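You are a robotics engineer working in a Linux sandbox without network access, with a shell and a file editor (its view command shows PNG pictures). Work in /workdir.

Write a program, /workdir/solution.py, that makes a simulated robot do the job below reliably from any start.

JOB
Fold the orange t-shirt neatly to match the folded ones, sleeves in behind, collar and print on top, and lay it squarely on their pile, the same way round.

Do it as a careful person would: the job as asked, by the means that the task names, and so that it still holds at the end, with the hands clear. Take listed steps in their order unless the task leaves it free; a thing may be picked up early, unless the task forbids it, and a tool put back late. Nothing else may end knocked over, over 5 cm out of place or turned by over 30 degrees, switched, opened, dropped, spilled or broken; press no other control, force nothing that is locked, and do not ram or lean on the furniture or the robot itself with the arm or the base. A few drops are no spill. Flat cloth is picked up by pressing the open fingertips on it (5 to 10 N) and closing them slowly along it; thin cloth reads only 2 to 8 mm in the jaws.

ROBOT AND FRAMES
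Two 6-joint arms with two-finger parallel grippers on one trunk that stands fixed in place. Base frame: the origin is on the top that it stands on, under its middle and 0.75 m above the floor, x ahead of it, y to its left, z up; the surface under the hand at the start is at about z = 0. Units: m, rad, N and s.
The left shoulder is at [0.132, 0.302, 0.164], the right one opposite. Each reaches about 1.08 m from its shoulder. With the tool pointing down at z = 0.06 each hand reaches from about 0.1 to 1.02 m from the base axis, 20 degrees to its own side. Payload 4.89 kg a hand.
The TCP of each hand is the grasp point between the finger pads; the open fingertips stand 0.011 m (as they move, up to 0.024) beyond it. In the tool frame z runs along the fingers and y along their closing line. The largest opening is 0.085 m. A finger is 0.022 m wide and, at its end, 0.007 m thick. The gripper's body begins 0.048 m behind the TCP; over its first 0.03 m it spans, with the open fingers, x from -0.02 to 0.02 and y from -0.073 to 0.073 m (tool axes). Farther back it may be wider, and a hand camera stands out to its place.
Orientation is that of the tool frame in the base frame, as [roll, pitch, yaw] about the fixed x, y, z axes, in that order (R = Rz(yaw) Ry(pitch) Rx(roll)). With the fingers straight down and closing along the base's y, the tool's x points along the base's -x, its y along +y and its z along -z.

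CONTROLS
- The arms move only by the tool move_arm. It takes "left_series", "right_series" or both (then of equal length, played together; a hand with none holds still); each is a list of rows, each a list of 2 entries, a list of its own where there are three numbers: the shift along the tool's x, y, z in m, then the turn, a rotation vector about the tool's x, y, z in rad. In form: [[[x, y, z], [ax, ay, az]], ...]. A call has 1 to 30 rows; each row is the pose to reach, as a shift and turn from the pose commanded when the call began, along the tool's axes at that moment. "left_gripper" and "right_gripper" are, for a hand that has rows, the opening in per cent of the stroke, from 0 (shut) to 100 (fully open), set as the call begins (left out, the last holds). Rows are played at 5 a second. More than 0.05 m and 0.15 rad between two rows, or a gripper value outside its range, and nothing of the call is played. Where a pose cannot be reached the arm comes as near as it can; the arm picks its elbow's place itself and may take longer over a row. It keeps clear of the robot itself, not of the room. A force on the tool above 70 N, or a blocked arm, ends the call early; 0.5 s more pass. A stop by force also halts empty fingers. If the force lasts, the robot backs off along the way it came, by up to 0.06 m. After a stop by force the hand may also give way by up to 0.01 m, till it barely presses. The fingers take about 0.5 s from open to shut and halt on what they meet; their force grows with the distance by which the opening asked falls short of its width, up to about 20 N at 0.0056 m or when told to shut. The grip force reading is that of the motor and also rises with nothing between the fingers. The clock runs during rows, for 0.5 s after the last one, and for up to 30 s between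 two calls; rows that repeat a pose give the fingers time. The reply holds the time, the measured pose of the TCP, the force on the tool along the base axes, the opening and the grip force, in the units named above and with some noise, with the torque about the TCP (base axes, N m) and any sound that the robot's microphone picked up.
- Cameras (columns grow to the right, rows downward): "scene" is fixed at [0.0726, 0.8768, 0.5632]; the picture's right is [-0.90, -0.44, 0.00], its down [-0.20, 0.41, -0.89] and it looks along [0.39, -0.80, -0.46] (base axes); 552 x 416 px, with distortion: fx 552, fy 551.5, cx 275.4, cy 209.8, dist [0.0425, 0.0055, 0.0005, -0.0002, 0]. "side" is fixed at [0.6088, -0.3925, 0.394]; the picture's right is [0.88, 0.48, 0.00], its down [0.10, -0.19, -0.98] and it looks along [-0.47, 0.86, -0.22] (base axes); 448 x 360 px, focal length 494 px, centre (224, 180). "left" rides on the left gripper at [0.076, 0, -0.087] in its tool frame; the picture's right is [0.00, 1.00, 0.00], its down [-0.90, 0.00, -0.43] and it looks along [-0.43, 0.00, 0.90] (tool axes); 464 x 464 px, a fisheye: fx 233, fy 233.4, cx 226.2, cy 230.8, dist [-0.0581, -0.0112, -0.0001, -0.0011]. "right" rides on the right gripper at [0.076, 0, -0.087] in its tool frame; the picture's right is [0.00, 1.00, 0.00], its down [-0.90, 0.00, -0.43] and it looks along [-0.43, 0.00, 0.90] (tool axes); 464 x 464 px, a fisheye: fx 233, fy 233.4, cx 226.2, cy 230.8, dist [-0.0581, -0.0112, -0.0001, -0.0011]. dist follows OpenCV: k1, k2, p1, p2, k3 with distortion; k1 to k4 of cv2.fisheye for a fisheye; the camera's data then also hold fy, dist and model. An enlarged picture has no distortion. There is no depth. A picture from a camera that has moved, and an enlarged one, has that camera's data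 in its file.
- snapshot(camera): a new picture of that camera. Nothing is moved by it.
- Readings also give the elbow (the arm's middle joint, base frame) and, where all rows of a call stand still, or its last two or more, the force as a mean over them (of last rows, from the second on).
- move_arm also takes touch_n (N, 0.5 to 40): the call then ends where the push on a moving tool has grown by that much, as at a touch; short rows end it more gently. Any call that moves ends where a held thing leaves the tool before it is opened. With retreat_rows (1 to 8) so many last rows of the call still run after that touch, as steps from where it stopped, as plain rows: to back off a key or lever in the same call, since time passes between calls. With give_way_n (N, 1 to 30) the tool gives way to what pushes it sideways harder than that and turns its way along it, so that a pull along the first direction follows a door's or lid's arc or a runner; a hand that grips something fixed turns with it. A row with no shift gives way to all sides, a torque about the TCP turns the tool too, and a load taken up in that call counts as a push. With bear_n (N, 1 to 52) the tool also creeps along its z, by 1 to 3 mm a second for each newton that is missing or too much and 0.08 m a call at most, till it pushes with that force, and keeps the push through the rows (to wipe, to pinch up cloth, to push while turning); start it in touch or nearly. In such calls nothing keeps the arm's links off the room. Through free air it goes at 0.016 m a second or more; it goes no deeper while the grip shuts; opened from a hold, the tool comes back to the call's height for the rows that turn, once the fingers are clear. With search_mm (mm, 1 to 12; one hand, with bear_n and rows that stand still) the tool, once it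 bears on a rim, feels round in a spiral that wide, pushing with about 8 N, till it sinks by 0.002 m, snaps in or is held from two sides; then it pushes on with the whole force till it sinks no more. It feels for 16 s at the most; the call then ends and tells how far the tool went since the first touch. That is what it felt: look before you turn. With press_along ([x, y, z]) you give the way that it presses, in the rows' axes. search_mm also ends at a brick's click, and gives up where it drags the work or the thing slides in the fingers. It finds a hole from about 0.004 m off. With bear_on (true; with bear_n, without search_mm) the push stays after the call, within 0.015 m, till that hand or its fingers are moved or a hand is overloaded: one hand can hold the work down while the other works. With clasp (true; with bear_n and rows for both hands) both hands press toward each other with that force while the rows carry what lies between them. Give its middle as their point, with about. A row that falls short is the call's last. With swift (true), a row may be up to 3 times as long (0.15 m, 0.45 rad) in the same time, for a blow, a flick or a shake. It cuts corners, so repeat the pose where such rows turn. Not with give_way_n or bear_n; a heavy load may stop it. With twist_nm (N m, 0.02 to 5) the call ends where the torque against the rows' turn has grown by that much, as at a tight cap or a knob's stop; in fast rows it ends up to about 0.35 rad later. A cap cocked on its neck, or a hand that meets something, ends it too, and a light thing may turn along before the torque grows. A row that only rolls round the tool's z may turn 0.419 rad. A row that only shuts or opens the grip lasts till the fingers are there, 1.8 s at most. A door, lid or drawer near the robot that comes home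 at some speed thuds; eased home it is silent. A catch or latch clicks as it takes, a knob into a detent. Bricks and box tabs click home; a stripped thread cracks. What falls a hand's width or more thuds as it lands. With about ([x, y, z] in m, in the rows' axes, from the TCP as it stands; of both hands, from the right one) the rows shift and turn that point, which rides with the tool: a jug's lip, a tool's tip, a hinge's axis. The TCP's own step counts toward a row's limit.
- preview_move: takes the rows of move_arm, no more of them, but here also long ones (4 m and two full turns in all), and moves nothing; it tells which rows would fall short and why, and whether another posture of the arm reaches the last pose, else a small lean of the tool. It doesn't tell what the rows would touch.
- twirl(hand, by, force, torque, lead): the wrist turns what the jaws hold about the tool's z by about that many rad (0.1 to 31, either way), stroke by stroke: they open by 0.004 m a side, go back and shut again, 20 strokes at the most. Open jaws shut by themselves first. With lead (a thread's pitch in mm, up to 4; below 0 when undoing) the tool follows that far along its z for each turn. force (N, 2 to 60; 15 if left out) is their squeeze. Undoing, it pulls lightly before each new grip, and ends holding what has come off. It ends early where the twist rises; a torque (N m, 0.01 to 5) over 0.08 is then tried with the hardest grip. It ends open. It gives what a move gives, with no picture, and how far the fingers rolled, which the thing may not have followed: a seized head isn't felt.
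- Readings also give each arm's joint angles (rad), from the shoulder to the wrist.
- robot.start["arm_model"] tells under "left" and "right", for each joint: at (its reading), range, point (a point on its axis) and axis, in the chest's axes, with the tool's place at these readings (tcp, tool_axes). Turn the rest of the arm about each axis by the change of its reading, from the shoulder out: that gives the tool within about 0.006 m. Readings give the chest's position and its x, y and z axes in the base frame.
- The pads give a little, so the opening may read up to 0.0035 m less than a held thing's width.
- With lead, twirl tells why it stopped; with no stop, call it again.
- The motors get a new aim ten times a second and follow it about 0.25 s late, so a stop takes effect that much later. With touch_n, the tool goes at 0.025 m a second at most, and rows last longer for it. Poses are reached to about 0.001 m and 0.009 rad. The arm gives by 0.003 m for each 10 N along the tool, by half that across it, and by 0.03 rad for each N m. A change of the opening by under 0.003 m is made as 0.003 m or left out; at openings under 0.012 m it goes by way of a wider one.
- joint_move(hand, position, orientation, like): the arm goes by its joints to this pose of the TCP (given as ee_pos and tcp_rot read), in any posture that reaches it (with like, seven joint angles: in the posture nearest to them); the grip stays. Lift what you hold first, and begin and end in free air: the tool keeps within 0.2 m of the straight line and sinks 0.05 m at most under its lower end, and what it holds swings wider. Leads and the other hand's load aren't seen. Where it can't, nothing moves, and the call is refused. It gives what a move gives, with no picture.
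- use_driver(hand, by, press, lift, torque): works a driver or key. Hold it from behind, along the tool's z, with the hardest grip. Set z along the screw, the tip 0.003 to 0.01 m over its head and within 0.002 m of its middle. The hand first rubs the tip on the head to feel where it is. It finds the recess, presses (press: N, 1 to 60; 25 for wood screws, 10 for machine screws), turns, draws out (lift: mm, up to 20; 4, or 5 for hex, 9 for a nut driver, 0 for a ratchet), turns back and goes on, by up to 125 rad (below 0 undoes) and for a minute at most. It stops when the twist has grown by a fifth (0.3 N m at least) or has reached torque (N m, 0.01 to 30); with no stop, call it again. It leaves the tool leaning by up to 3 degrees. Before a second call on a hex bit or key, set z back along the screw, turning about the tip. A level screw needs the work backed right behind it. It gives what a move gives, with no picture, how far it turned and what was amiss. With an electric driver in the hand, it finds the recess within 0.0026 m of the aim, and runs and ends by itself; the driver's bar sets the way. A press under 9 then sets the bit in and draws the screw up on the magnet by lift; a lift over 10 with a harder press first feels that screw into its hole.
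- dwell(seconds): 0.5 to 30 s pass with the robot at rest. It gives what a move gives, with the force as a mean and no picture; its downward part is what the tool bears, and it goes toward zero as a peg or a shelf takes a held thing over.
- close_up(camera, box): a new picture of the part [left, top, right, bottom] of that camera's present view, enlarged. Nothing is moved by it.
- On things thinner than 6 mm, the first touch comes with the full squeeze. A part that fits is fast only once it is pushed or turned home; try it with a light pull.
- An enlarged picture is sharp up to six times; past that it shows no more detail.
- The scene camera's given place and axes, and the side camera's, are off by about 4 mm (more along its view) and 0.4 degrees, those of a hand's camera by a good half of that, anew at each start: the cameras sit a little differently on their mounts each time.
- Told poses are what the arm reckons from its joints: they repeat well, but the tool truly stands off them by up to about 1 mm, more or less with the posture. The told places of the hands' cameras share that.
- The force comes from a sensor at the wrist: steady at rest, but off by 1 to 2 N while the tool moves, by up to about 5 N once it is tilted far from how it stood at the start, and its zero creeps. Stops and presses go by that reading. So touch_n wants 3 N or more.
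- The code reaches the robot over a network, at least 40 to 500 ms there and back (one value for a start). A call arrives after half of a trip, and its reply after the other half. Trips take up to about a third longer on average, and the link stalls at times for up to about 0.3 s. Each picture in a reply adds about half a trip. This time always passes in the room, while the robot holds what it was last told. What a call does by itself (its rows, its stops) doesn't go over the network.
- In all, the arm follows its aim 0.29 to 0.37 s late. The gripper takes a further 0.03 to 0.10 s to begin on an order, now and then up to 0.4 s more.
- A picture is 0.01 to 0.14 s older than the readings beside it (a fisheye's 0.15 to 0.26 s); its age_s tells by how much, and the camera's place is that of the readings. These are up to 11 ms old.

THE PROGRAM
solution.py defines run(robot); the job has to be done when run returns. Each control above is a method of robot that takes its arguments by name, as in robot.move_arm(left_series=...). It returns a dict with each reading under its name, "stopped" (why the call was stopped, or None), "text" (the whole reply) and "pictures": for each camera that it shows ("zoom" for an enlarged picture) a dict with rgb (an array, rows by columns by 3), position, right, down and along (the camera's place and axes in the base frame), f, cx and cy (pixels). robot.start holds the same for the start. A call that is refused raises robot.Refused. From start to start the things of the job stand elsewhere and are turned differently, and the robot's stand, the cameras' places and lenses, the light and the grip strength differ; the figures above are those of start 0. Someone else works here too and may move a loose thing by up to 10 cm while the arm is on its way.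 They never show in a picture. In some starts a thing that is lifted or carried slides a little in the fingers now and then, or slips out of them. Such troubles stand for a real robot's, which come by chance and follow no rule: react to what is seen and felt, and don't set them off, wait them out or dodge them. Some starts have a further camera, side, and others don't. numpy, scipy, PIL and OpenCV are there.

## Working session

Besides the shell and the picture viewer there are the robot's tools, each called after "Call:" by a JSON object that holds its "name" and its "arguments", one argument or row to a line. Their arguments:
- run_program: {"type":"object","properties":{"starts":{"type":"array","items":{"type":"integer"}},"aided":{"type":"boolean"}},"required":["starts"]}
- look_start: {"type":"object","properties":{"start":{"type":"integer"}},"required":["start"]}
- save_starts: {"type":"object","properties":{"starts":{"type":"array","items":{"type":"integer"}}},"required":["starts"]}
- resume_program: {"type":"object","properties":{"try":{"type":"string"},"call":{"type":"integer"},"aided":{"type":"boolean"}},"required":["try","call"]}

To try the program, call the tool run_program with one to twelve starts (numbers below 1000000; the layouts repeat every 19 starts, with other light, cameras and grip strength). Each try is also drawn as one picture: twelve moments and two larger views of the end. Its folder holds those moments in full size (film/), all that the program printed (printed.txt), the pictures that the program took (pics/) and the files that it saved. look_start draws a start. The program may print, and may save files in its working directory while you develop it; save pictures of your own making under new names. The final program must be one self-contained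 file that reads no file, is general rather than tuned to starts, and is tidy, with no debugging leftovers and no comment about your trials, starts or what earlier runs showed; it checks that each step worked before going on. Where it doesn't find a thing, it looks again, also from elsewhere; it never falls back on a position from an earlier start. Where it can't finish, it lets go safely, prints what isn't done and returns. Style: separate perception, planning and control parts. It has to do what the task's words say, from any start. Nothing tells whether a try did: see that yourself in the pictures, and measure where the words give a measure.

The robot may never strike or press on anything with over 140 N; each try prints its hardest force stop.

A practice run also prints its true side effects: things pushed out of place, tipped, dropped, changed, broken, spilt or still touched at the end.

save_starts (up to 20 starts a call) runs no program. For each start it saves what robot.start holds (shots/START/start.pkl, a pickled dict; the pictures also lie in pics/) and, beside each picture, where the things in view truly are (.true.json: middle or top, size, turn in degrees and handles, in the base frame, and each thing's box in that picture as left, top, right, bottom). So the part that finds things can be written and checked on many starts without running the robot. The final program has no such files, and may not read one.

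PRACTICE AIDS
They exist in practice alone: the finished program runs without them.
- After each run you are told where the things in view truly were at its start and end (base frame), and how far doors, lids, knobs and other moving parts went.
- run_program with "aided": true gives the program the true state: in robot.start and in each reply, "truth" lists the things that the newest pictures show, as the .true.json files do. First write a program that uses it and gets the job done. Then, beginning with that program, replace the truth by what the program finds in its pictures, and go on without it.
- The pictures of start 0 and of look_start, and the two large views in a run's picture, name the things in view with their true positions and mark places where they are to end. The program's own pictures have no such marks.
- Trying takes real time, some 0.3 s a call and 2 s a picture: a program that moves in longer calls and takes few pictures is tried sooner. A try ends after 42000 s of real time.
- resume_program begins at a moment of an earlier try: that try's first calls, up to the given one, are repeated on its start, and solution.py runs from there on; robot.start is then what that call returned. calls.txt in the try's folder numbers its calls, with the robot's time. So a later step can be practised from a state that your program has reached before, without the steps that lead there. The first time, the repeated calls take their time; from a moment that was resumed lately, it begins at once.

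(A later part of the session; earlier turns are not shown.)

```bash
cd /workdir; cat src/0_head.py; cat src/3_control.py
```

```text
"""Fold the orange t-shirt like the folded ones and lay it on their pile.

The shirt is drawn out of its heap, spread face down in a free lane of the table, and folded in from both sides
and then in half. The packet is drawn by its fold onto the pile, steered into line on the way, smoothed, centred,
and tucked in where it hangs over. Every step starts from a new picture, which also checks the step before.

A hand's pose is (x, y, z, yaw, lean x, lean y). At yaw 0 the fingers close along y and the camera rides on
the -x side. The lean is how far the wrist is tipped away from above the fingertips, in rad.
"""

import contextlib
import enum
import itertools
from dataclasses import dataclass

import cv2
import numpy as np
from scipy import ndimage, optimize
from scipy.spatial.transform import Rotation


class Trouble(Exception):
    """A step did not work out; the message says what is amiss."""


class Missed(Trouble):
    """The cloth was not there to be taken where it had been seen, and nothing was done with it."""


# ======================================================================================================
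# Geometry of the robot and the shirt
# ======================================================================================================

UP = np.array([0.0, 0.0, 1.0])
FINGERS_DOWN = np.diag([-1.0, 1.0, -1.0])
QUARTER = np.pi / 2

HANDS = ("left", "right")
OTHER = {"left": "right", "right": "left"}
SIDE = {"left": 1.0, "right": -1.0}
SHOULDER = {hand: np.array([0.06, 0.42 * SIDE[hand], 0.164]) for hand in HANDS}
UPPER_ARM, FOREARM, WRIST_OFFSET, WRIST_LINK, TOOL_LENGTH = 0.425, 0.392, 0.134, 0.1, 0.242
STROKE, CLOSED_TIPS = 0.085, 0.024
CAMERA_PLACE = np.array([0.076, 0.0, -0.087])
CAMERA_AXIS = np.array([-0.43, 0.0, 0.903])

# The balls that stand for each link, from the arm's foot to its wrist: their number and their radius, and
# the berth that the robot keeps between them and its other parts.
LINK_BALLS = (3, 4, 9, 4, 9, 4, 3, 4)
LINK_RADII = np.repeat((0.072, 0.06, 0.052, 0.06, 0.042, 0.042, 0.042, 0.042), LINK_BALLS)
LINK_BERTHS = np.repeat((0.02, 0.024, 0.02, 0.008, 0.02, 0.03, 0.006, 0.003), (3, 4, 13, 6, 1, 2, 4, 7))
# Balls for the gripper and its camera: x, y, z in the tool frame, how y follows the opening, and radius.
GRIPPER = np.array(
    [[0.0, side * y, z, side * follow, radius] for side in (-1, 1) for y, z, follow, radius in
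     ((0.004, 0.006, 0.5, 0.014), (0.006, -0.014, 0.5, 0.016), (0.016, -0.04, 0.43, 0.019),
      (0.036, -0.066, 0.17, 0.022), (0.015, -0.08, 0.0, 0.03))]
    + [[0.04, 0.0, -0.11, 0.0, 0.022], [0.078, 0.0, -0.097, 0.0, 0.026]])
BALL_RADII = np.append(LINK_RADII, GRIPPER[:, 4])
BERTH_RADII = np.append(LINK_RADII + LINK_BERTHS, GRIPPER[:, 4])
FOOT_BALLS, NEAR_BALLS, ARM_BALLS, WRIST_BALLS = slice(0, 3), slice(0, 16), slice(7, None), slice(29, None)

# The post between the arms, its foot and its bracket, as capsules: two ends and a radius.
POST = (((-0.007, 0.0, 0.1), (-0.217, 0.0, 1.0), 0.018),
        ((0.0, 0.0, 0.0), (0.0, 0.0, 0.025), 0.052),
        ((0.052, 0.0, 0.095), (-0.03, 0.0, 0.095), 0.028),
        ((-0.06, 0.0, 0.1), (-0.068, 0.0, 0.1), 0.034))

# The window stands this far beyond the table's edge, and its handle within these heights.
WINDOW_SETBACK, HANDLE_SETBACK, HANDLE_HEIGHTS = 0.125, 0.072, (0.29, 0.46)

# Half of the flat shirt's outline without the sleeves: along from the hem, and across from the middle.
HEM_HALF, BODY_LENGTH, ARMPIT = 0.155, 0.435, 0.255
BODY_SIDE = ((0.0, HEM_HALF), (ARMPIT, 0.16))
SHOULDER_LINE = ((0.435, 0.055), (0.403, 0.125))
SLEEVE_MIDDLE, SLEEVE_END = 0.315, 0.215
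FOLD_LINE, SHOULDER_PINCH, HEAP_SPAN = 0.092, 0.075, 0.26
PRINT_MIDDLE, PRINT_SIZE, PACKET_SIZE = (0.285, 0.0), np.array([0.14, 0.09]), (0.215, 0.18)
EMBLEM_AREA, EMBLEM_ACROSS = np.array([0.085, 0.15]), -0.007
COLLAR_HALF, COLLAR_TIPS, PILE_TOP, STACKED_TOP = 0.05, 0.012, 0.042, 0.068
# Heights at which the outlines show.
FLAT_LEVEL, PACKET_LEVEL, PILE_LEVEL, STACKED_LEVEL = 0.004, 0.012, 0.032, 0.05


def unit(angle):
    return np.stack([np.cos(angle), np.sin(angle)], axis=-1)


def heading(vector):
    return np.arctan2(vector[..., 1], vector[..., 0])


def length(vector):
    return np.linalg.norm(vector, axis=-1)


def wrap(angle):
    return (angle + np.pi) % (2 * np.pi) - np.pi


def turned(points, angle):
    points = np.asarray(points, float)
    return points[..., :1] * unit(angle) + points[..., 1:] * unit(angle + QUARTER)


def shortfall(value, wanted):
    return np.maximum(wanted - value, 0.0)


@dataclass
class Frame:
    """A place and a direction on the table; its coordinates run along that direction and to its left."""

    origin: np.ndarray
    angle: float

    def to_base(self, local):
        return self.origin + turned(local, self.angle)

    def to_local(self, points):
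        return turned(points - self.origin, -self.angle)

    def pose(self, along, across, z, yaw=0.0, lean=(0.0, 0.0)):
        return np.array([*self.to_base((along, across)), z, self.angle + yaw, *turned(lean, self.angle)])


@dataclass
class Packet:
    """A folded shirt: its frame lies in its middle and points to its collar."""

    frame: Frame
    size: np.ndarray

    def corners(self, grow=0.0):
        return self.frame.to_base(np.array([(1, 1), (-1, 1), (-1, -1), (1, -1)]) * (self.size / 2 + grow))


def tool_axes(poses):
    """Rotation matrices of the tool for poses of any leading shape."""
    flat = poses.reshape(-1, 6)
    zero = np.zeros(len(flat))
    lean = Rotation.from_rotvec(np.stack([-flat[:, 5], flat[:, 4], zero], axis=-1))
    yaw = Rotation.from_rotvec(np.stack([zero, zero, flat[:, 3]], axis=-1))
    return ((lean * yaw).as_matrix() @ FINGERS_DOWN).reshape(poses.shape[:-1] + (3, 3))


def fingertip_reach(opening, lean):
    """How far the lowest edge of the fingertips lies under the TCP."""
    beyond = np.sqrt(0.057 ** 2 - (opening / 2 - 0.005) ** 2) - 0.033
    return beyond * np.cos(lean) + 0.011 * np.sin(lean)


def swing_to(hand, places):
    """The direction from a shoulder to these places. An arm gets behind itself by way of the robot's middle."""
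    middle = -SIDE[hand] * QUARTER / 2
    return middle + wrap(heading(places[..., :2] - SHOULDER[hand][:2]) - middle)


def arm_balls(hand, poses, opening=0.045):
    """Centres of the balls that stand for an arm at these poses, and how far it is from its joints' limits."""
    side, shoulder = SIDE[hand], SHOULDER[hand]
    tcp, axes = poses[..., :3], tool_axes(poses)
    fingers = axes[..., 2]
    wrist = tcp - TOOL_LENGTH * fingers
    span = length((wrist - shoulder)[..., :2])
    swing = swing_to(hand, wrist) + side * np.arcsin(WRIST_OFFSET / np.maximum(span, WRIST_OFFSET))
    out = np.stack([np.cos(swing), np.sin(swing), 0 * swing], axis=-1)
    inward = side * np.cross(out, UP)

    def raised(angle):
        return np.cos(angle)[..., None] * out + np.sin(angle)[..., None] * UP

    knuckle = wrist - WRIST_LINK * raised(np.arctan2((fingers * out).sum(-1), -fingers[..., 2]))
    ahead, above = ((knuckle - shoulder) * out).sum(-1), knuckle[..., 2] - shoulder[2]
    reach = np.hypot(ahead, above)
    bend = np.clip((UPPER_ARM ** 2 + reach ** 2 - FOREARM ** 2) / (2 * UPPER_ARM * reach), -1, 1)
    elbow = shoulder + UPPER_ARM * raised(np.arctan2(above, ahead) + np.arccos(bend))
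    forearm_end, shoulder = knuckle - WRIST_OFFSET * inward, shoulder + 0 * out
    ends = ((shoulder - 0.13 * UP, shoulder + 0.01 * UP), (shoulder, shoulder + 0.15 * inward),
            (shoulder + 0.138 * inward, elbow + 0.138 * inward), (elbow + 0.15 * inward, elbow),
            (elbow + 0.007 * inward, forearm_end + 0.007 * inward), (forearm_end - 0.01 * inward, knuckle),
            (1.15 * knuckle - 0.15 * wrist, wrist), (wrist - 0.015 * fingers, tcp - 0.11 * fingers))
    links = [np.linspace(first, last, count, axis=-2) for (first, last), count in zip(ends, LINK_BALLS)]
    gripper = GRIPPER[:, :3] + opening * np.outer(GRIPPER[:, 3], (0, 1, 0))
    gripper = tcp[..., None, :] + gripper @ np.swapaxes(axes, -1, -2)
    roll = np.abs(swing - poses[..., 3])
    slack = np.min([0.83 - reach, reach - 0.11, span - 0.13, 0.15 * (3.05 - roll)], axis=0)
    return np.concatenate(links + [gripper], axis=-2), slack


def post_gap(points):
    gaps = []
    for first, last, radius in POST:
        axis, offset = np.subtract(last, first), points - first
        along = np.clip(offset @ axis / (axis @ axis), 0, 1)
        gaps.append(length(offset - along[..., None] * axis) - radius)
    return np.min(gaps, axis=0)


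def ball_gap(centres, radii, other_centres, other_radii):
    """The least gap between two sets of balls."""
    a, b = centres.astype(np.float32), other_centres.astype(np.float32)
    squares = (a * a).sum(-1)[..., None] + (b * b).sum(-1)[..., None, :] - 2 * a @ np.swapaxes(b, -1, -2)
    return (np.sqrt(np.maximum(squares, 0)) - (radii[:, None] + other_radii).astype(np.float32)).min(axis=(-1, -2))


# ======================================================================================================
# Control
# ======================================================================================================

EMPTY, WELL_FILLED, PINCH_FORCE, TAUT_FORCE = 0.0005, 0.0013, 6.0, 3.0
LOOKING_OPENING, MOST_STEERING, PAT_DEPTH = 0.05, 0.04, 0.01
SLIPPED, TOUCHED = "left the tool", "as much as was asked"


def part(paths, rows):
    return {hand: path[rows] for hand, path in paths.items()}


def raised(poses, by):
    return {hand: shifted_up(pose, by) for hand, pose in poses.items()}


class Arms:
    """Both arms and their grippers, moved through poses in the base frame."""

    def __init__(self, robot):
        self.robot, self.reading = robot, robot.start
        self.poses = {hand: self.measured(hand) for hand in HANDS}
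        self.let_go_at = None

    def measured(self, hand):
        axes = Rotation.from_euler("xyz", self.reading[f"{hand}_tcp_rot"]).as_matrix()
        lean = np.arccos(np.clip(-axes[2, 2], -1, 1)) * unit(heading(-axes[:, 2]))
        upright = FINGERS_DOWN @ tool_axes(np.array([0, 0, 0, 0, *lean])).T @ axes
        joints = self.reading[f"{hand}_joint angles"]
        roughly = SIDE[hand] * (joints[6] - joints[0])
        return np.array([*self.reading[f"{hand}_ee_pos"], roughly + wrap(heading(-upright[:, 0]) - roughly), *lean])

    def opening(self, hand):
        return self.reading[f"{hand}_opening"]

    def push(self, hand):
        return self.reading[f"{hand}_force"][2]

    def view(self, hand, level):
        picture = self.robot.snapshot(camera=hand)["pictures"][hand]
        return View(picture, [arm_balls(arm, self.poses[arm], self.opening(arm))[0] for arm in HANDS], level)

    def play(self, paths, opening, manner):
        """One call through as many of these rows as it takes. Returns how many were played."""
        series = {}
        for hand, rows in paths.items():
            axes = tool_axes(self.poses[hand])
            turns = Rotation.from_matrix(axes.T @ tool_axes(rows)).as_rotvec()
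            series[hand] = np.stack([(rows[:, :3] - self.poses[hand][:3]) @ axes, turns], axis=1)
        jumps = np.max([length(np.diff(rows[:, 1], axis=0)) for rows in series.values()], axis=0) > 0.149
        count = min(1 + np.argmax([*jumps, True]), 30)
        call = {f"{hand}_series": rows[:count].tolist() for hand, rows in series.items()}
        if opening is not None:
            call |= {f"{hand}_gripper": 100 * opening / STROKE for hand in paths}
        self.reading = self.robot.move_arm(**call, **manner)
        measured = {hand: self.measured(hand) for hand in paths}
        if self.reading["stopped"]:
            count = 1 + np.argmin(sum(length(paths[hand][:count] - measured[hand]) for hand in paths))
        for hand, rows in paths.items():
            pose, error = rows[count - 1].copy(), measured[hand] - rows[count - 1]
            if self.reading["stopped"] or "bear_n" in manner or length(error[:3]) > 0.004:
                pose[:3] = measured[hand][:3]
            if length(error[3:]) > 0.02:
                pose[3:] = measured[hand][3:]
            self.poses[hand] = pose
        if self.reading["stopped"] and not any(reason in self.reading["stopped"] for reason in (SLIPPED, TOUCHED)):
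            raise Trouble("a hand was stopped on its way")
        return count

    def follow(self, paths, opening=None, **manner):
        """Moves the hands through their knots. Returns None, or what is left of the paths after a stop."""
        hands, knots = list(paths), np.stack([np.atleast_2d(path) for path in paths.values()], axis=1)
        while len(knots):
            knots = subdivide([[self.poses[hand] for hand in hands], *knots])[1:]
            count = self.play(dict(zip(hands, knots.swapaxes(0, 1))), opening, manner)
            if self.reading["stopped"]:
                return dict(zip(hands, knots[min(count, len(knots) - 1):].swapaxes(0, 1)))
            knots, opening = knots[count:], None
        return None

    def hold(self, hands, opening=None, rows=1, **manner):
        self.follow({hand: [self.poses[hand]] * rows for hand in hands}, opening, **manner)

    def travel(self, goal, table, opening):
        """Takes the empty hands to these poses and lets them come to rest. Returns whether they got there."""
        for attempt in range(3):
            if attempt:
                self.follow(plan_retreat(self.poses, table))
            paths = plan_transit(self.poses, goal, table) or {hand: [pose] for hand, pose in self.poses.items()}
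            self.follow({hand: [*path[1:], path[-1]] for hand, path in paths.items()}, opening)
            if all(length(self.poses[hand][:3] - pose[:3]) < 0.02 for hand, pose in goal.items()):
                return True
        return False

    def pinch(self, poses, opening, force, by_feel):
        """Presses the open fingertips on flat cloth and closes them along it."""
        unloaded = {hand: self.push(hand) for hand in poses}
        heights = {hand: fingertip_reach(opening, length(pose[4:])) + 0.002 for hand, pose in poses.items()}
        self.follow({hand: [(*pose[:2], heights[hand] + above, *pose[3:]) for above in (0.012, 0.0)]
                     for hand, pose in poses.items()}, opening, **({"touch_n": force - 2} if by_feel else {}))
        light = [hand for hand in poses if self.push(hand) - unloaded[hand] < force / 2]
        if by_feel:
            self.hold(poses, rows=7, bear_n=force)
            self.hold(poses, 0.0, rows=4, bear_n=force)
            return
        if light:
            self.hold(light, bear_n=force)
        self.follow(raised({hand: self.poses[hand] for hand in poses}, 0.002), 0.0)

    def holding(self, hands):
        return [hand for hand in hands if EMPTY < self.opening(hand) < 0.03]

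    def grasp(self, poses, opening, grip):
        """Takes the cloth at these poses, a heap as it stands and flat cloth by pinching."""
        empty = poses
        for attempt, enough in enumerate((WELL_FILLED, WELL_FILLED, EMPTY)):
< truncated lines 323-348 >
... for that width."""
        apart = length((paths["left"] - paths["right"])[:, :2])
        top, widest = np.argmax(paths["left"][:, 2]), np.argmax(apart > apart.max() - 1e-6)
        if self.convey(part(paths, slice(top + 1))) and widest > top:
            self.follow(part(paths, slice(top + 1, widest + 1)), touch_n=TAUT_FORCE)
        taut = length((self.poses["left"] - self.poses["right"])[:2])
        return narrowed(part(paths, slice(max(top, widest), None)), max(taut - 0.02, 0.16), table)

    def steer(self, paths, pile, table):
        """Draws the packet over the pile's edge, with halts to see how its tail runs. Returns the rest of the
        path, bent so that the tail falls in line. It gets half of the way there by itself."""
        (hand, planned), = paths.items()
        path, row, shift = planned, 0, 0.0
        for halt in steering_halts(planned, pile):
            self.convey({hand: [*path[row:halt + 1], path[halt]]})
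            if not self.holding(paths):
                break
            offset = tail_offset(self.view(hand, PACKET_LEVEL), table, pile)
            row, shift = halt + 1, np.clip((shift - offset) / 2, -MOST_STEERING, MOST_STEERING)
            path = np.vstack([path[:row], steered(hand, planned[row:], shift, pile, table)])
        return {hand: path[row:]}

    def smooth(self, hand, path, narrow, wide):
        """Sets the fingers lightly on the cloth at every other pose, spreads them along it, and pats it there."""
        sinking = fingertip_reach(narrow, 0.0) - fingertip_reach(wide, 0.0) + PAT_DEPTH
        for above, spot in zip(path[1:-2:2], path[2:-2:2]):
            self.follow({hand: [above, *(shifted_up(spot, by) for by in (0.03, 0.012, 0.0, 0.0))]}, narrow)
            self.follow({hand: [*(shifted_up(spot, by) for by in (0.0, 0.0, 0.0, -sinking, -sinking)), above]}, wide)
        self.follow({hand: path[-1]})

    def touch(self, move, carry):
        """Smooths or pushes the cloth without taking hold of it."""
        for hand, path in carry.paths.items():
            if move.grip is Grip.SMOOTH:
                self.smooth(hand, path, move.opening, move.release)
            else:
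                self.follow({hand: path[1:]})

    def carry(self, move, carry, table):
        """Takes the cloth, carries it and lets it go. Returns whether it stayed in the fingers."""
        self.grasp(part(carry.paths, 1), move.opening, move.grip)
        paths = part(carry.paths, slice(2, None))
        if move.stretch:
            paths = self.stretch(paths, table)
        if move.steer_by is not None:
            paths = self.steer(paths, move.steer_by, table)
        kept = bool(self.holding(paths)) and self.convey(part(paths, slice(-2)), move.undo_on_slip)
        if move.undo_on_slip and not kept and self.holding(paths):
            paths = way_back(carry.paths, self.poses)
            self.convey(part(paths, slice(-2)))
        if self.holding(paths):
            self.release(part(paths, slice(-2, None)), move.release)
        else:
            self.release({hand: lifted(self.poses[hand], CLEAR_HEIGHT) for hand in paths}, move.release)
        return kept

    def release(self, way_out, opening):
        self.let_go_at = np.mean([self.poses[hand][:2] for hand in way_out], axis=0)
        self.hold(way_out, opening)
        self.follow(way_out)

    def let_go(self):
        """Lowers whatever the hands hold onto the table, opens them and lifts them clear."""
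        holding = self.holding(HANDS)
        if holding:
            with contextlib.suppress(Trouble):
                self.follow({hand: self.poses[hand] * (1, 1, 0, 1, 1, 1) + (0, 0, 0.07, 0, 0, 0) for hand in holding})
        with contextlib.suppress(Trouble):
            self.release({hand: lifted(pose, CLEAR_HEIGHT) for hand, pose in self.poses.items()}, LOOKING_OPENING)


# ======================================================================================================
# The job
# ======================================================================================================

LOOKOUTS = {"left": [(0.36, 0.36, 0.42, 0, 0, 0)], "right": [(0.3, 0.04, 0.42, 0, 0, 0)]}
LOOKOUT_BEHIND = {"right": [(0.22, -0.12, 0.45, 0, 0.09, 0), (0.1, -0.16, 0.46, 0, 0.26, 0)]}
BERTHS = (0.0, 0.02, 0.04, 0.06)
CENTRED, NEAT, SQUARE_ENOUGH, TUCKABLE = 0.01, 0.022, 0.03, 0.055


class Job:
    """The steps of the job. Each looks first, and the next look checks what it did."""

    def __init__(self, robot):
        self.arms = Arms(robot)
        self.table = self.room = self.lane = self.shirt = None
        self.just_shifted = False

    def look(self, places, level, tried=()):
        hand, poses = plan_view(places, self.arms.poses, self.table, tried)
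        self.arms.travel(poses, self.table, LOOKING_OPENING)
        return self.arms.view(hand, level), poses[hand]

    def find(self, places, level, without=None):
        """The cloth nearest to these places. Where it is missing or partly hidden, it looks from elsewhere."""
        found, tried = [], []
        for _ in range(3):
            view, pose = self.look(places, level, tried)
            middle, tried = places.mean(0), tried + [pose]
            cloths = [cloth for cloth in find_cloths(view, self.table, without) if length(cloth.centre - middle) < 0.35]
            if not cloths:
                places = middle + 1.4 * (places - middle)
                continue
            found.append(min(cloths, key=lambda cloth: length(cloth.centre - middle)))
            if found[-1].unseen < 0.02:
                break
            places = found[-1].surroundings(0.05)
        if not found:
            raise Trouble("the cloth is nowhere to be seen")
        return min(found, key=lambda cloth: cloth.unseen)

    def find_shirt(self, places, level=FLAT_LEVEL):
        self.shirt = self.find(places, level, self.room.pile)
        return self.shirt

    def find_pile(self):
        """Measures the pile anew, in case it has been shifted."""
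        pile = self.room.pile
        for margin in (0.03, 0.1):
            seen = fit_packet(self.find(pile.corners(margin), PILE_LEVEL), pile.frame.angle)
            if seen is not None and length(seen.frame.origin - pile.frame.origin) < 0.15:
                self.room.pile = seen
                return

    def overview(self):
        views = []
        for lookouts in (LOOKOUTS, LOOKOUT_BEHIND):
            self.arms.follow({hand: knots + knots[-1:] for hand, knots in lookouts.items()}, STROKE)
            views += [self.arms.view(hand, 0.0) for hand in lookouts]
        return views

    def survey(self):
        """Finds the table, the pile, the shirt and what else lies about, and picks the lane."""
        views = self.overview()
        self.table = find_table(views)
        glimpses = [cloth for view in views for cloth in find_cloths(view, self.table)]
        glimpses.sort(key=lambda cloth: cloth.unseen)
        elsewhere = [place for place in 0.4 * unit(np.arange(8) * np.pi / 4) if self.table.inside(place) > 0]
        spots = [cloth.surroundings(0.02) for cloth in glimpses] + [around(place, 0.2) for place in elsewhere]
        pile, known = None, []
        for spot in spots:
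            unexplored = all(length(spot.mean(0) - cloth.centre) > 0.12 for cloth in known)
            if unexplored and (pile is None or self.shirt is None):
                with contextlib.suppress(Trouble):
                    known.append(self.find(spot, PILE_LEVEL))
                    packet = fit_packet(known[-1])
                    pile, self.shirt = pile or packet, self.shirt or (None if packet else known[-1])
        if pile is None or self.shirt is None:
            raise Trouble("the pile was not found" if pile is None else "the shirt was not found")
        self.room = Room(self.table, pile, distance_from(find_clutter(views, self.table, glimpses)))
        self.lane = plan_lane(self.room)

    def approach(self, moves):
        """Takes the hands above the first of these moves for which there is room. Returns it and its carry."""
        move, carry = plan_carry(moves, self.arms.poses, self.table)
        if not self.arms.travel(part(carry.paths, 0) | carry.standby, self.table, move.opening):
            raise Missed("a hand could not get to its place")
        return move, carry

    def perform(self, *moves):
        """Makes one of these moves, unless a last look shows that the shirt has been shifted. Returns whether the
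        cloth stayed in the fingers, and where they let go."""
        move, carry = self.approach(moves)
        hand, path = next(iter(carry.paths.items()))
        self.just_shifted = not self.just_shifted and has_moved(
            self.shirt, self.arms.view(hand, self.shirt.view.level), self.table, path[1, :2])
        if self.just_shifted:
            raise Missed("the shirt was shifted")
        return self.arms.carry(move, carry, self.table), self.arms.let_go_at

    def spread(self):
        """Works the shirt till it lies flat and face down in the lane. Returns its frame."""
        whole_lane = self.lane.to_base([*grid((-0.02, 0.15, 0.32), (-0.23, 0.23)), (0.46, -0.15), (0.46, 0.15)])
        face_up, misses = False, 0
        for _ in range(8):
            frame, misfit = find_lie(self.shirt, self.lane)
            just_turned, face_up = face_up, misfit < NEARLY_FLAT and is_face_up(self.shirt, frame)
            if misfit < FLAT and lie_apart(frame, self.lane) < 0.08 and not (face_up or just_turned):
                return frame
            moves = plan_spreading(self.shirt, frame if misfit < NEARLY_FLAT else None, self.lane, self.room)
            try:
                kept, place = self.perform(*moves[max(misses - 1, 0) % len(moves):])
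                self.find_shirt(whole_lane if kept else around(place, 0.22))
                misses = 0
            except Missed:
                self.find_shirt(self.shirt.surroundings(0.08), self.shirt.view.level)
                misses += 1
        raise Trouble("the shirt could not be spread flat")

    def fold_sides(self, frame, folded):
        """Folds both sides and their sleeves onto the back, and whatever sticks out after that. Both folds go by
        the same middle line unless the shirt has shifted between them. Returns the shirt's frame."""
        misfit = 0.0
        for side in (1, -1, 1):
            for _ in range(3):
                edges = (overhangs if side in folded else side_edges)(self.shirt, frame, side)
                if not edges:
                    break
                moves = [plan_side_fold(edges, self.shirt.inner, frame, side, self.room, berth) for berth in BERTHS]
                with contextlib.suppress(Missed):
                    self.perform(*moves)
                    folded = {*folded, side}
                seen, misfit = fit_shirt(self.find_shirt(self.shirt.surroundings(0.02)), frame, folded)
                if misfit < 0.03 and (len(folded) != 1 or lie_apart(seen, frame) > 0.025):
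                    frame = seen if folded else plan_middle_line(self.shirt, seen)
        if misfit > 0.03 or len(folded) < 2:
            raise Trouble("the sides could not be folded in")
        return frame

    def fold(self, frame):
        """Folds the sides in and then the upper half over the lower one. Returns the packet."""
        frame, folded = plan_middle_line(self.shirt, frame), set()
        for _ in range(3):
            frame, folded = self.fold_sides(frame, folded), {1, -1}
            places = self.shirt.surroundings(0.03)
            with contextlib.suppress(Missed):
                move = plan_half_fold(shoulder_edges(self.shirt, frame), collar_end(self.shirt, frame), frame)
                if self.perform(move)[0]:
                    places = frame.to_base(grid((-0.04, 0.26), (-0.12, 0.12)))
            packet = fit_packet(self.find_shirt(places, PACKET_LEVEL), frame.angle + np.pi)
            if packet is not None:
                return packet
            frame, misfit = fit_shirt(self.shirt, frame, folded)
            if misfit > 0.04:
                break
        raise Trouble("the shirt could not be folded in half")

    def spread_and_fold(self):
        """Begins anew from the spreading where a fold has gone wrong."""
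        for _ in range(2):
            with contextlib.suppress(Trouble):
                return self.fold(self.spread())
            self.arms.let_go()
            self.find_shirt(self.shirt.surroundings(0.05))
        return self.fold(self.spread())

    def find_stack(self, packet):
        """Looks at the pile together with the packet that lies on it."""
        self.shirt = self.find(np.vstack([self.room.pile.corners(0.04), packet.corners(0.04)]), STACKED_LEVEL)
        return self.shirt

    def stack(self, packet):
        """Draws the packet onto the pile, in as many stages as it takes."""
        self.find_pile()
        for _ in range(5):
            tow = plan_tow(packet, self.room)
            with contextlib.suppress(Missed):
                packet = towed(packet, tow, self.perform(tow)[1])
            if self.room.off_pile(packet.frame.origin) > 0.09:
                packet = fit_packet(self.find_shirt(packet.corners(0.07), PACKET_LEVEL), packet.frame.angle)
            else:
                packet = by_its_collar(self.find_stack(packet), packet, self.room.pile)
            if packet is None:
                raise Trouble("the folded shirt came apart on its way to the pile")
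            if length(packet.frame.origin - self.room.pile.frame.origin) < 0.035:
                return
        raise Trouble("the folded shirt could not be brought onto the pile")

    def tidy(self, move):
        """Strokes the packet on the pile, where there is room for that, and looks at it anew."""
        with contextlib.suppress(Trouble):
            self.arms.touch(*self.approach([move]))
        self.find_stack(self.room.pile)

    def square_up(self):
        """Smooths the packet, centres its top layer, and tucks in what hangs over the pile."""
        pile = self.room.pile
        self.tidy(plan_smoothing(pile))
        for _ in range(2):
            offset = top_offset(self.shirt, pile)
            if abs(offset) > CENTRED:
                self.tidy(plan_centring(offset, pile))
        overhang, place, side = worst_overhang(self.shirt, pile)
        before = TUCKABLE
        for _ in range(2):
            if NEAT < overhang < before:
                self.tidy(plan_tuck(place, side, pile))
                before = overhang - 0.002
                overhang, place, side = worst_overhang(self.shirt, pile)
        if overhang > SQUARE_ENOUGH:
            raise Trouble("the shirt does not lie squarely on the pile")


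def run(robot):
    job = Job(robot)
    try:
        job.survey()
        job.stack(job.spread_and_fold())
        job.square_up()
    except (Trouble, robot.Refused) as trouble:
        job.arms.let_go()
        print(f"Not done: {trouble}.")
```

```bash
cd /workdir; sed -n 1,330p src/2_planning.py
```

```text
# ======================================================================================================
# Planning
# ======================================================================================================

LEAST_GAP, WANTED_GAP = 0.006, 0.04
ROW_SHIFT, ROW_TURN = 0.046, 0.145
PINCH_HEIGHT, TRAVEL_HEIGHT, CLEAR_HEIGHT, STANDBY_HEIGHT = 0.026, 0.115, 0.18, 0.42
LEANS = 0.1 * np.array([pair for pair in itertools.product(range(-5, 6), repeat=2) if np.hypot(*pair) < 5.2])
TRAILER, HANDOVER, TOW_HEIGHT, CROSSING_HEIGHT = 0.155, 0.33, 0.045, 0.14
STEERING_MARKS, TAIL_LEVER = (0.17, 0.105), 0.098
EDGE_BITE, FOLDING_DRIFT, SMOOTHING_OPENING, TUCKING_OPENING = 0.011, 0.007, 0.05, 0.06


@dataclass
class Room:
    """The table, the pile and a map of the distance from other things."""

    table: Table
    pile: Packet
    clutter: np.ndarray

    def free(self, points):
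        """How far these places on the table are from the robot's feet and from other things."""
        post = [post_gap(np.insert(points, 2, z, axis=-1)) for z in (0.0, 0.095)]
        feet = [length(points - SHOULDER[hand][:2]) - BALL_RADII[0] for hand in HANDS]
        return np.min(post + feet + [sample(self.clutter, points)], axis=0)

    def off_pile(self, points):
        return box_distance(self.pile.frame.to_local(points), self.pile.size)

    def pinchable(self, place, others, berth=0.0):
        """This place, or else the nearest of the others at which the fingers keep off the sill and the pile, and
        the given berth from everything else."""
        places = np.vstack([place, others])
        barred = (self.table.inside(places) < 0.016) | (self.off_pile(places) < 0.05) | (self.free(places) < berth)
        return places[np.argmin(length(places - place) + barred)]


class Grip(enum.Enum):
    PINCH = "flat cloth on the table"
    FEEL = "flat cloth at an unknown height"
    CLUTCH = "cloth that stands in a heap"
    PUSH = "cloth that is only pushed"
    SMOOTH = "cloth that is only smoothed"

    @property
    def holds(self):
        return self not in (Grip.PUSH, Grip.SMOOTH)


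@dataclass
class Move:
    """What is to be done with the cloth. Each option has one track of poses for every place to be pinched, and
    costs by the reluctance more than the one before it. Beyond its cost limit, the move counts as cramped. The
    openings are those for taking and for letting go. A packet that is drawn onto the pile is steered by it."""

    options: list
    opening: float
    release: float
    grip: Grip = Grip.PINCH
    reluctance: float = 0.5
    cost_limit: float = 8.0
    stretch: bool = False
    undo_on_slip: bool = False
    steer_by: Packet = None


@dataclass
class Carry:
    """A move given to the hands. Their paths run from above the cloth onto it, and end with two poses off it."""

    paths: dict
    standby: dict
    cost: float
    gap: float


def grid(along, across):
    return np.array(list(itertools.product(along, across)), float)


def around(place, margin):
    return place + grid((-margin, margin), (-margin, margin))


def search(cost, guesses, spread, rounds=7, count=150):
    """The cheapest of many candidates that are scattered ever more closely round the best ones so far."""
    random, best = np.random.default_rng(0), np.asarray(guesses, float)
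    for scale in np.geomspace(1.0, 0.12, rounds):
        parents = best[random.integers(len(best), size=count)]
        candidates = np.concatenate([best, parents + scale * np.asarray(spread) * random.normal(size=parents.shape)])
        costs = cost(candidates)
        best = candidates[np.argsort(costs)[:8]]
    return best[0], costs.min()


def subdivide(knots, rows=1):
    """Poses between these knots, at most so many rows of a call apart."""
    knots = np.asarray(knots, float)
    steps = np.diff(knots, axis=0)
    sizes = np.maximum(length(steps[..., :3]) / ROW_SHIFT, (np.abs(steps[..., 3]) + length(steps[..., 4:])) / ROW_TURN)
    counts = np.ceil(sizes.reshape(len(steps), -1).max(-1) / rows + 1e-9).astype(int)
    return np.concatenate([knots[:1]] + [np.linspace(a, b, n + 1)[1:] for a, b, n in zip(knots, knots[1:], counts)])


def shifted_up(poses, by):
    return poses + (0, 0, by, 0, 0, 0)


def lifted(pose, height):
    return np.array([*pose[:2], max(pose[2], height), *pose[3:]])


# ---------------------------------------- Room for the arms -------------------------------------------

def crowding(gap):
    return 300 * shortfall(gap, WANTED_GAP) ** 2 + 1e4 * shortfall(gap, WANTED_GAP / 2) ** 2


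def arm_gap(hand, poses, table):
    """An arm's balls, and its least gap to the post, the window, the other arm's foot, its own links and its
    joints' limits."""
    balls, slack = arm_balls(hand, poses)
    arm, wrist, berths = balls[..., ARM_BALLS, :], balls[..., WRIST_BALLS, :], BERTH_RADII[WRIST_BALLS]
    post = (post_gap(arm) - BERTH_RADII[ARM_BALLS]).min(-1)
    window = (table.window_gap(arm) - BALL_RADII[ARM_BALLS]).min(-1)
    foot = ball_gap(wrist, berths, balls[..., FOOT_BALLS, :] * (1, -1, 1), BERTH_RADII[FOOT_BALLS])
    own = ball_gap(wrist, berths + 0.007, balls[..., NEAR_BALLS, :], BERTH_RADII[NEAR_BALLS])
    return balls, np.min([slack, post, window, foot, own], axis=0)


def arms_apart(balls, other_balls):
    return ball_gap(balls, BERTH_RADII, other_balls, BERTH_RADII)


def both_gaps(poses, table):
    """The gaps of each arm and between them, for poses whose last axis but one runs over the hands."""
    (left, left_gap), (right, right_gap) = (arm_gap(hand, poses[..., i, :], table) for i, hand in enumerate(HANDS))
    return np.array([left_gap, right_gap, arms_apart(left, right)])


def waypoints(hand, first, last):
    """Pairs of poses between two others: on the straight line or round the shoulder, setting out early or late."""
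    shares = np.array([(1 / 3, 2 / 3), (0, 0), (0, 0.5), (0.5, 1), (1, 1)])
    straight, ends = first + shares[..., None] * (last - first), np.array([first[:2], last[:2]])
    swings = np.interp(shares, (0, 1), swing_to(hand, ends))
    reaches = np.interp(shares, (0, 1), length(ends - SHOULDER[hand][:2]))
    return [*straight, *np.dstack([SHOULDER[hand][:2] + reaches[..., None] * unit(swings), straight[..., 2:]])]


def plan_transit(start, goal, table):
    """Paths for both empty hands that stay above the cloth and clear of everything, or None."""
    start, goal = (np.array([poses[hand] for hand in HANDS]) for poses in (start, {**start, **goal}))
    first = np.array([lifted(pose, TRAVEL_HEIGHT) for pose in start])

    def cost(between):
        knots = np.insert(between, [0, 2], [first, goal], axis=1)
        poses = np.concatenate([np.linspace(knots[:, i], knots[:, i + 1], 15, axis=1)[:, 1:] for i in range(3)], axis=1)
        steps = np.diff(knots, axis=1)
        way = (length(steps[..., :3]) + 0.25 * length(steps[..., 3:])).sum((1, 2))
        awkward = 100 * shortfall(between[..., 2], TRAVEL_HEIGHT) + 10 * shortfall(0.6, length(between[..., 4:]))
        return crowding(both_gaps(poses, table)).sum((0, 2)) + 0.5 * way + awkward.sum((1, 2))

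    guesses = [np.stack(pair, axis=1) for pair in itertools.product(*map(waypoints, HANDS, first, goal))]
    wanted, between = min(both_gaps(np.array([start, goal]), table).min(), WANTED_GAP) - 0.012, []
    for spread in (0.0, 0.5, 1.0, 1.5):
        if spread:
            between = search(cost, guesses, spread * np.array([0.08, 0.08, 0.08, 0.3, 0.15, 0.15]), count=60)[0]
            guesses = [between, *guesses[::7]]
        rows = subdivide([start, first, *between, goal])
        if both_gaps(rows, table).min() > wanted:
            break
    paths = dict(zip(HANDS, rows.swapaxes(0, 1)))
    for hand, path in paths.items():
        off_window = (table.window_gap(arm_balls(hand, path)[0]) - BALL_RADII)[:, ARM_BALLS].min(-1)
        if off_window.min() < min(off_window[0] - 0.005, 0.0):
            return None
    return paths


def plan_retreat(poses, table):
    """Poses near the present ones in which both arms have more room."""
    now = np.array([poses[hand] for hand in HANDS])

    def cost(shifts):
        return (crowding(both_gaps(now + shifts, table) - 0.02).sum(0) + 100 * (shifts ** 2).sum((1, 2))
                + 100 * shortfall(shifts[..., 2], 0.0).sum(1))

    return dict(zip(HANDS, now + search(cost, [0 * now], (0.02, 0.02, 0.02, 0, 0, 0), rounds=4, count=60)[0]))


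def camera_of(poses):
    axes = tool_axes(poses)
    return poses[..., :3] + axes @ CAMERA_PLACE, axes


def plan_standby(hand, pose, other_poses, table, watched=None):
    """A pose for the idle hand, out of the other's way and out of its sight of the watched points, and its cost."""
    other_balls = arm_balls(OTHER[hand], other_poses)[0]

    def cost(poses):
        balls, gap = arm_gap(hand, poses, table)
        apart = arms_apart(balls[:, None], other_balls).min(-1) - 0.03
        beside = length(poses[:, None, :2] - other_poses[:, :2]).min(-1)
        total = crowding(gap - 0.01) + crowding(apart) + 10 * shortfall(beside, 0.28) ** 2
        if watched is not None:
            total += 10 * hidden(camera_of(other_poses)[0], watched, balls, BALL_RADII + 0.01).mean(-1)
        astray = shortfall(table.inside(poses[:, :2]), -0.15) + shortfall(poses[:, 0], 0.1)
        return total + 5 * astray + 0.2 * length(poses[:, :2] - pose[:2]) + 0.05 * np.abs(poses[:, 3] - pose[3])

    guesses = [(*pose[:2], STANDBY_HEIGHT, pose[3], 0, 0)]
    for swing, reach, follow in itertools.product(SIDE[hand] * np.linspace(-3.6, 1.2, 13), (0.3, 0.45), (0, 1)):
        yaw = pose[3] + follow * (swing - swing_to(hand, pose))
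        guesses.append((*(SHOULDER[hand][:2] + reach * unit(swing)), STANDBY_HEIGHT, yaw, 0, 0))
    return search(cost, guesses, (0.08, 0.08, 0, 0.6, 0, 0), rounds=4, count=60)


def plan_view(places, poses, table, tried=()):
    """The hand that sees all these places best, and poses for it and the other. Tried poses are avoided."""
    points, middle = np.insert(places, 2, 0.0, axis=-1), (places.min(0) + places.max(0)) / 2

    def cost(hand, views):
        (camera, axes), (balls, gap) = camera_of(views), arm_gap(hand, views, table)
        rays = (points - camera[:, None]) @ axes
        off_axis = np.arccos(rays @ CAMERA_AXIS / length(rays) / length(CAMERA_AXIS))
        cut_off = shortfall(FIELD_OF_VIEW - 0.07, off_axis) + shortfall(0.5, np.arctan2(-rays[..., 0], rays[..., 2]))
        behind = hidden(camera, points, balls[:, :WRIST_BALLS.start], BALL_RADII[:WRIST_BALLS.start] + 0.008)
        behind |= hidden(camera, points, POST_BALLS[::2, :3], POST_BALLS[::2, 3] + 0.008)
        slant = length(camera[:, :2] - middle) / camera[:, 2]
        way = length(views[:, :3] - poses[hand][:3]) + 0.25 * np.abs(views[:, 3] - poses[hand][3])
        repeated = sum(shortfall(length(views[:, :2] - pose[:2]), 0.15) for pose in tried)
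        return (crowding(gap - 0.01) + 8 * cut_off.max(-1) + 6 * behind.mean(-1) + 3 * slant ** 2 + 8 * repeated
                + 3 * (camera[:, 2] - 0.4) ** 2 + 10 * shortfall(views[:, 2], 0.26) + 0.15 * way
                + 0.4 * (views[:, 4:] ** 2).sum(-1))

    choices = []
    for hand in HANDS:
        yaws = swing_to(hand, middle) + np.linspace(-2.4, 2.4, 13)
        guesses = [(*(middle + CAMERA_PLACE[0] * unit(yaw)), 0.38, yaw, 0, 0) for yaw in yaws]
        view, total = search(lambda views: cost(hand, views), guesses, (0.06, 0.06, 0.05, 0.3, 0.15, 0.15), count=200)
        standby, more = plan_standby(OTHER[hand], poses[OTHER[hand]], view[None], table, points)
        choices.append((total + more, hand, {hand: view, OTHER[hand]: standby}))
    return min(choices)[1:]


class Leaning:
    """The ways in which a hand may lean about its fingertips along a track. Where they touch, both have to."""

    def __init__(self, hand, track, table, touching=None):
        self.poses = np.repeat(track[:, None], len(LEANS), axis=1)
        leans = turned(LEANS, track[:, None, 3])
        self.poses[..., :2] += CLOSED_TIPS * leans
        self.poses[..., 4:] += leans
        self.balls, self.gaps = arm_gap(hand, self.poses, table)
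        self.costs = crowding(self.gaps) + 2 * (LEANS ** 2).sum(-1) + 10 * shortfall(0.65, length(self.poses[..., 4:]))
        if touching is None:
            self.costs[0, LEANS.any(-1)] = np.inf
        else:
            self.costs[touching] += np.where(LEANS[:, 1] == 0, 3 * LEANS[:, 0] ** 2, np.inf)

    def best(self, other_balls=None):
        """The cheapest run of leans beside the other arm: its poses, balls, cost and least gap."""
        apart = np.ones_like(self.gaps) if other_balls is None else arms_apart(self.balls, other_balls[:, None])
        costs, changes = self.costs + crowding(apart), 3 * ((LEANS[:, None] - LEANS) ** 2).sum(-1)
        totals = [costs[0]]
        for cost in costs[1:]:
            totals.append(cost + (totals[-1] + changes).min(-1))
        picks = [np.argmin(totals[-1])]
        for total in totals[-2::-1]:
            picks.insert(0, np.argmin(total + changes[picks[0]]))
        run = np.arange(len(picks)), picks
        return self.poses[run], self.balls[run], totals[-1].min(), min(self.gaps[run].min(), apart[run].min())


def lean_together(leanings):
    """A carry by one hand or by two that lean in turn to make room for each other."""
    runs = {hand: leaning.best() for hand, leaning in leanings.items()}
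    if len(runs) == 2 and arms_apart(runs["left"][1], runs["right"][1]).min() < WANTED_GAP:
        for hand in HANDS * 2:
            runs[hand] = leanings[hand].best(runs[OTHER[hand]][1])
    paths, _, costs, gaps = zip(*runs.values())
    return Carry(dict(zip(runs, paths)), {}, sum(costs), min(gaps))


def with_leaving(track):
    """A track with two more poses that draw the opened fingers forward and up out of the cloth."""
    last = track[-1]
    forward = unit(heading(last - track[-2]))
    out = last + (*(0.02 * forward), 0.04, 0, 0, 0)
    return np.vstack([track, out, lifted(out, out[2] + 0.06) * (1, 1, 1, 1, 0.5, 0.5)])


def way_back(paths, poses):
    """Paths from these poses back to where the cloth was taken, and off it."""
    reached = 1 + np.argmin(sum(length(path[1:-2, :3] - poses[hand][:3]) for hand, path in paths.items()))
    return {hand: with_leaving(np.vstack([poses[hand], shifted_up(path[max(reached - 1, 1):0:-1], 0.004)]))
            for hand, path in paths.items()}


def carries_of(tracks, table, grip=Grip.PINCH):
    """Every way to share these tracks among the hands and to turn the hands on them."""
    leanings, touching = {}, 1 if grip.holds else slice(1, -2)
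    for (index, track), hand in itertools.product(enumerate(tracks), HANDS):
        track = with_leaving(np.vstack([shifted_up(track[0], 0.09), track]))
        roll = np.mean(swing_to(hand, track) - track[:, 3]) / np.pi
        turns = [(0, 0, 0, np.pi * halves, 0, 0) for halves in (np.floor(roll), np.floor(roll) + 1)]
        leanings[index, hand] = [Leaning(hand, track + turn, table, touching) for turn in turns]
    return [lean_together(dict(zip(hands, choice))) for hands in itertools.permutations(HANDS, len(tracks))
            for choice in itertools.product(*(leanings[key] for key in enumerate(hands)))]


def best_carry(move, poses, table):
    """The option, the hands and their turns with which a move has the most room."""
    carries = []
    for rank, tracks in enumerate(move.options):
        for carry in carries_of(tracks, table, move.grip):
            turning = sum(abs(path[0, 3] - poses[hand][3]) for hand, path in carry.paths.items())
            carry.cost += move.reluctance * rank + 0.03 * turning + (np.inf if carry.gap < LEAST_GAP else 0.0)
            carries.append(carry)
        if min(carry.cost for carry in carries) < move.reluctance * (rank + 1) + 1:
            break
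    return min(carries, key=lambda carry: carry.cost)


def plan_carry(moves, poses, table):
    """The first of these moves that has ample room, or else the least cramped one, and its carry."""
    choices = []
    for move in moves:
        choices.append((move, best_carry(move, poses, table)))
        if choices[-1][1].cost < move.cost_limit:
```

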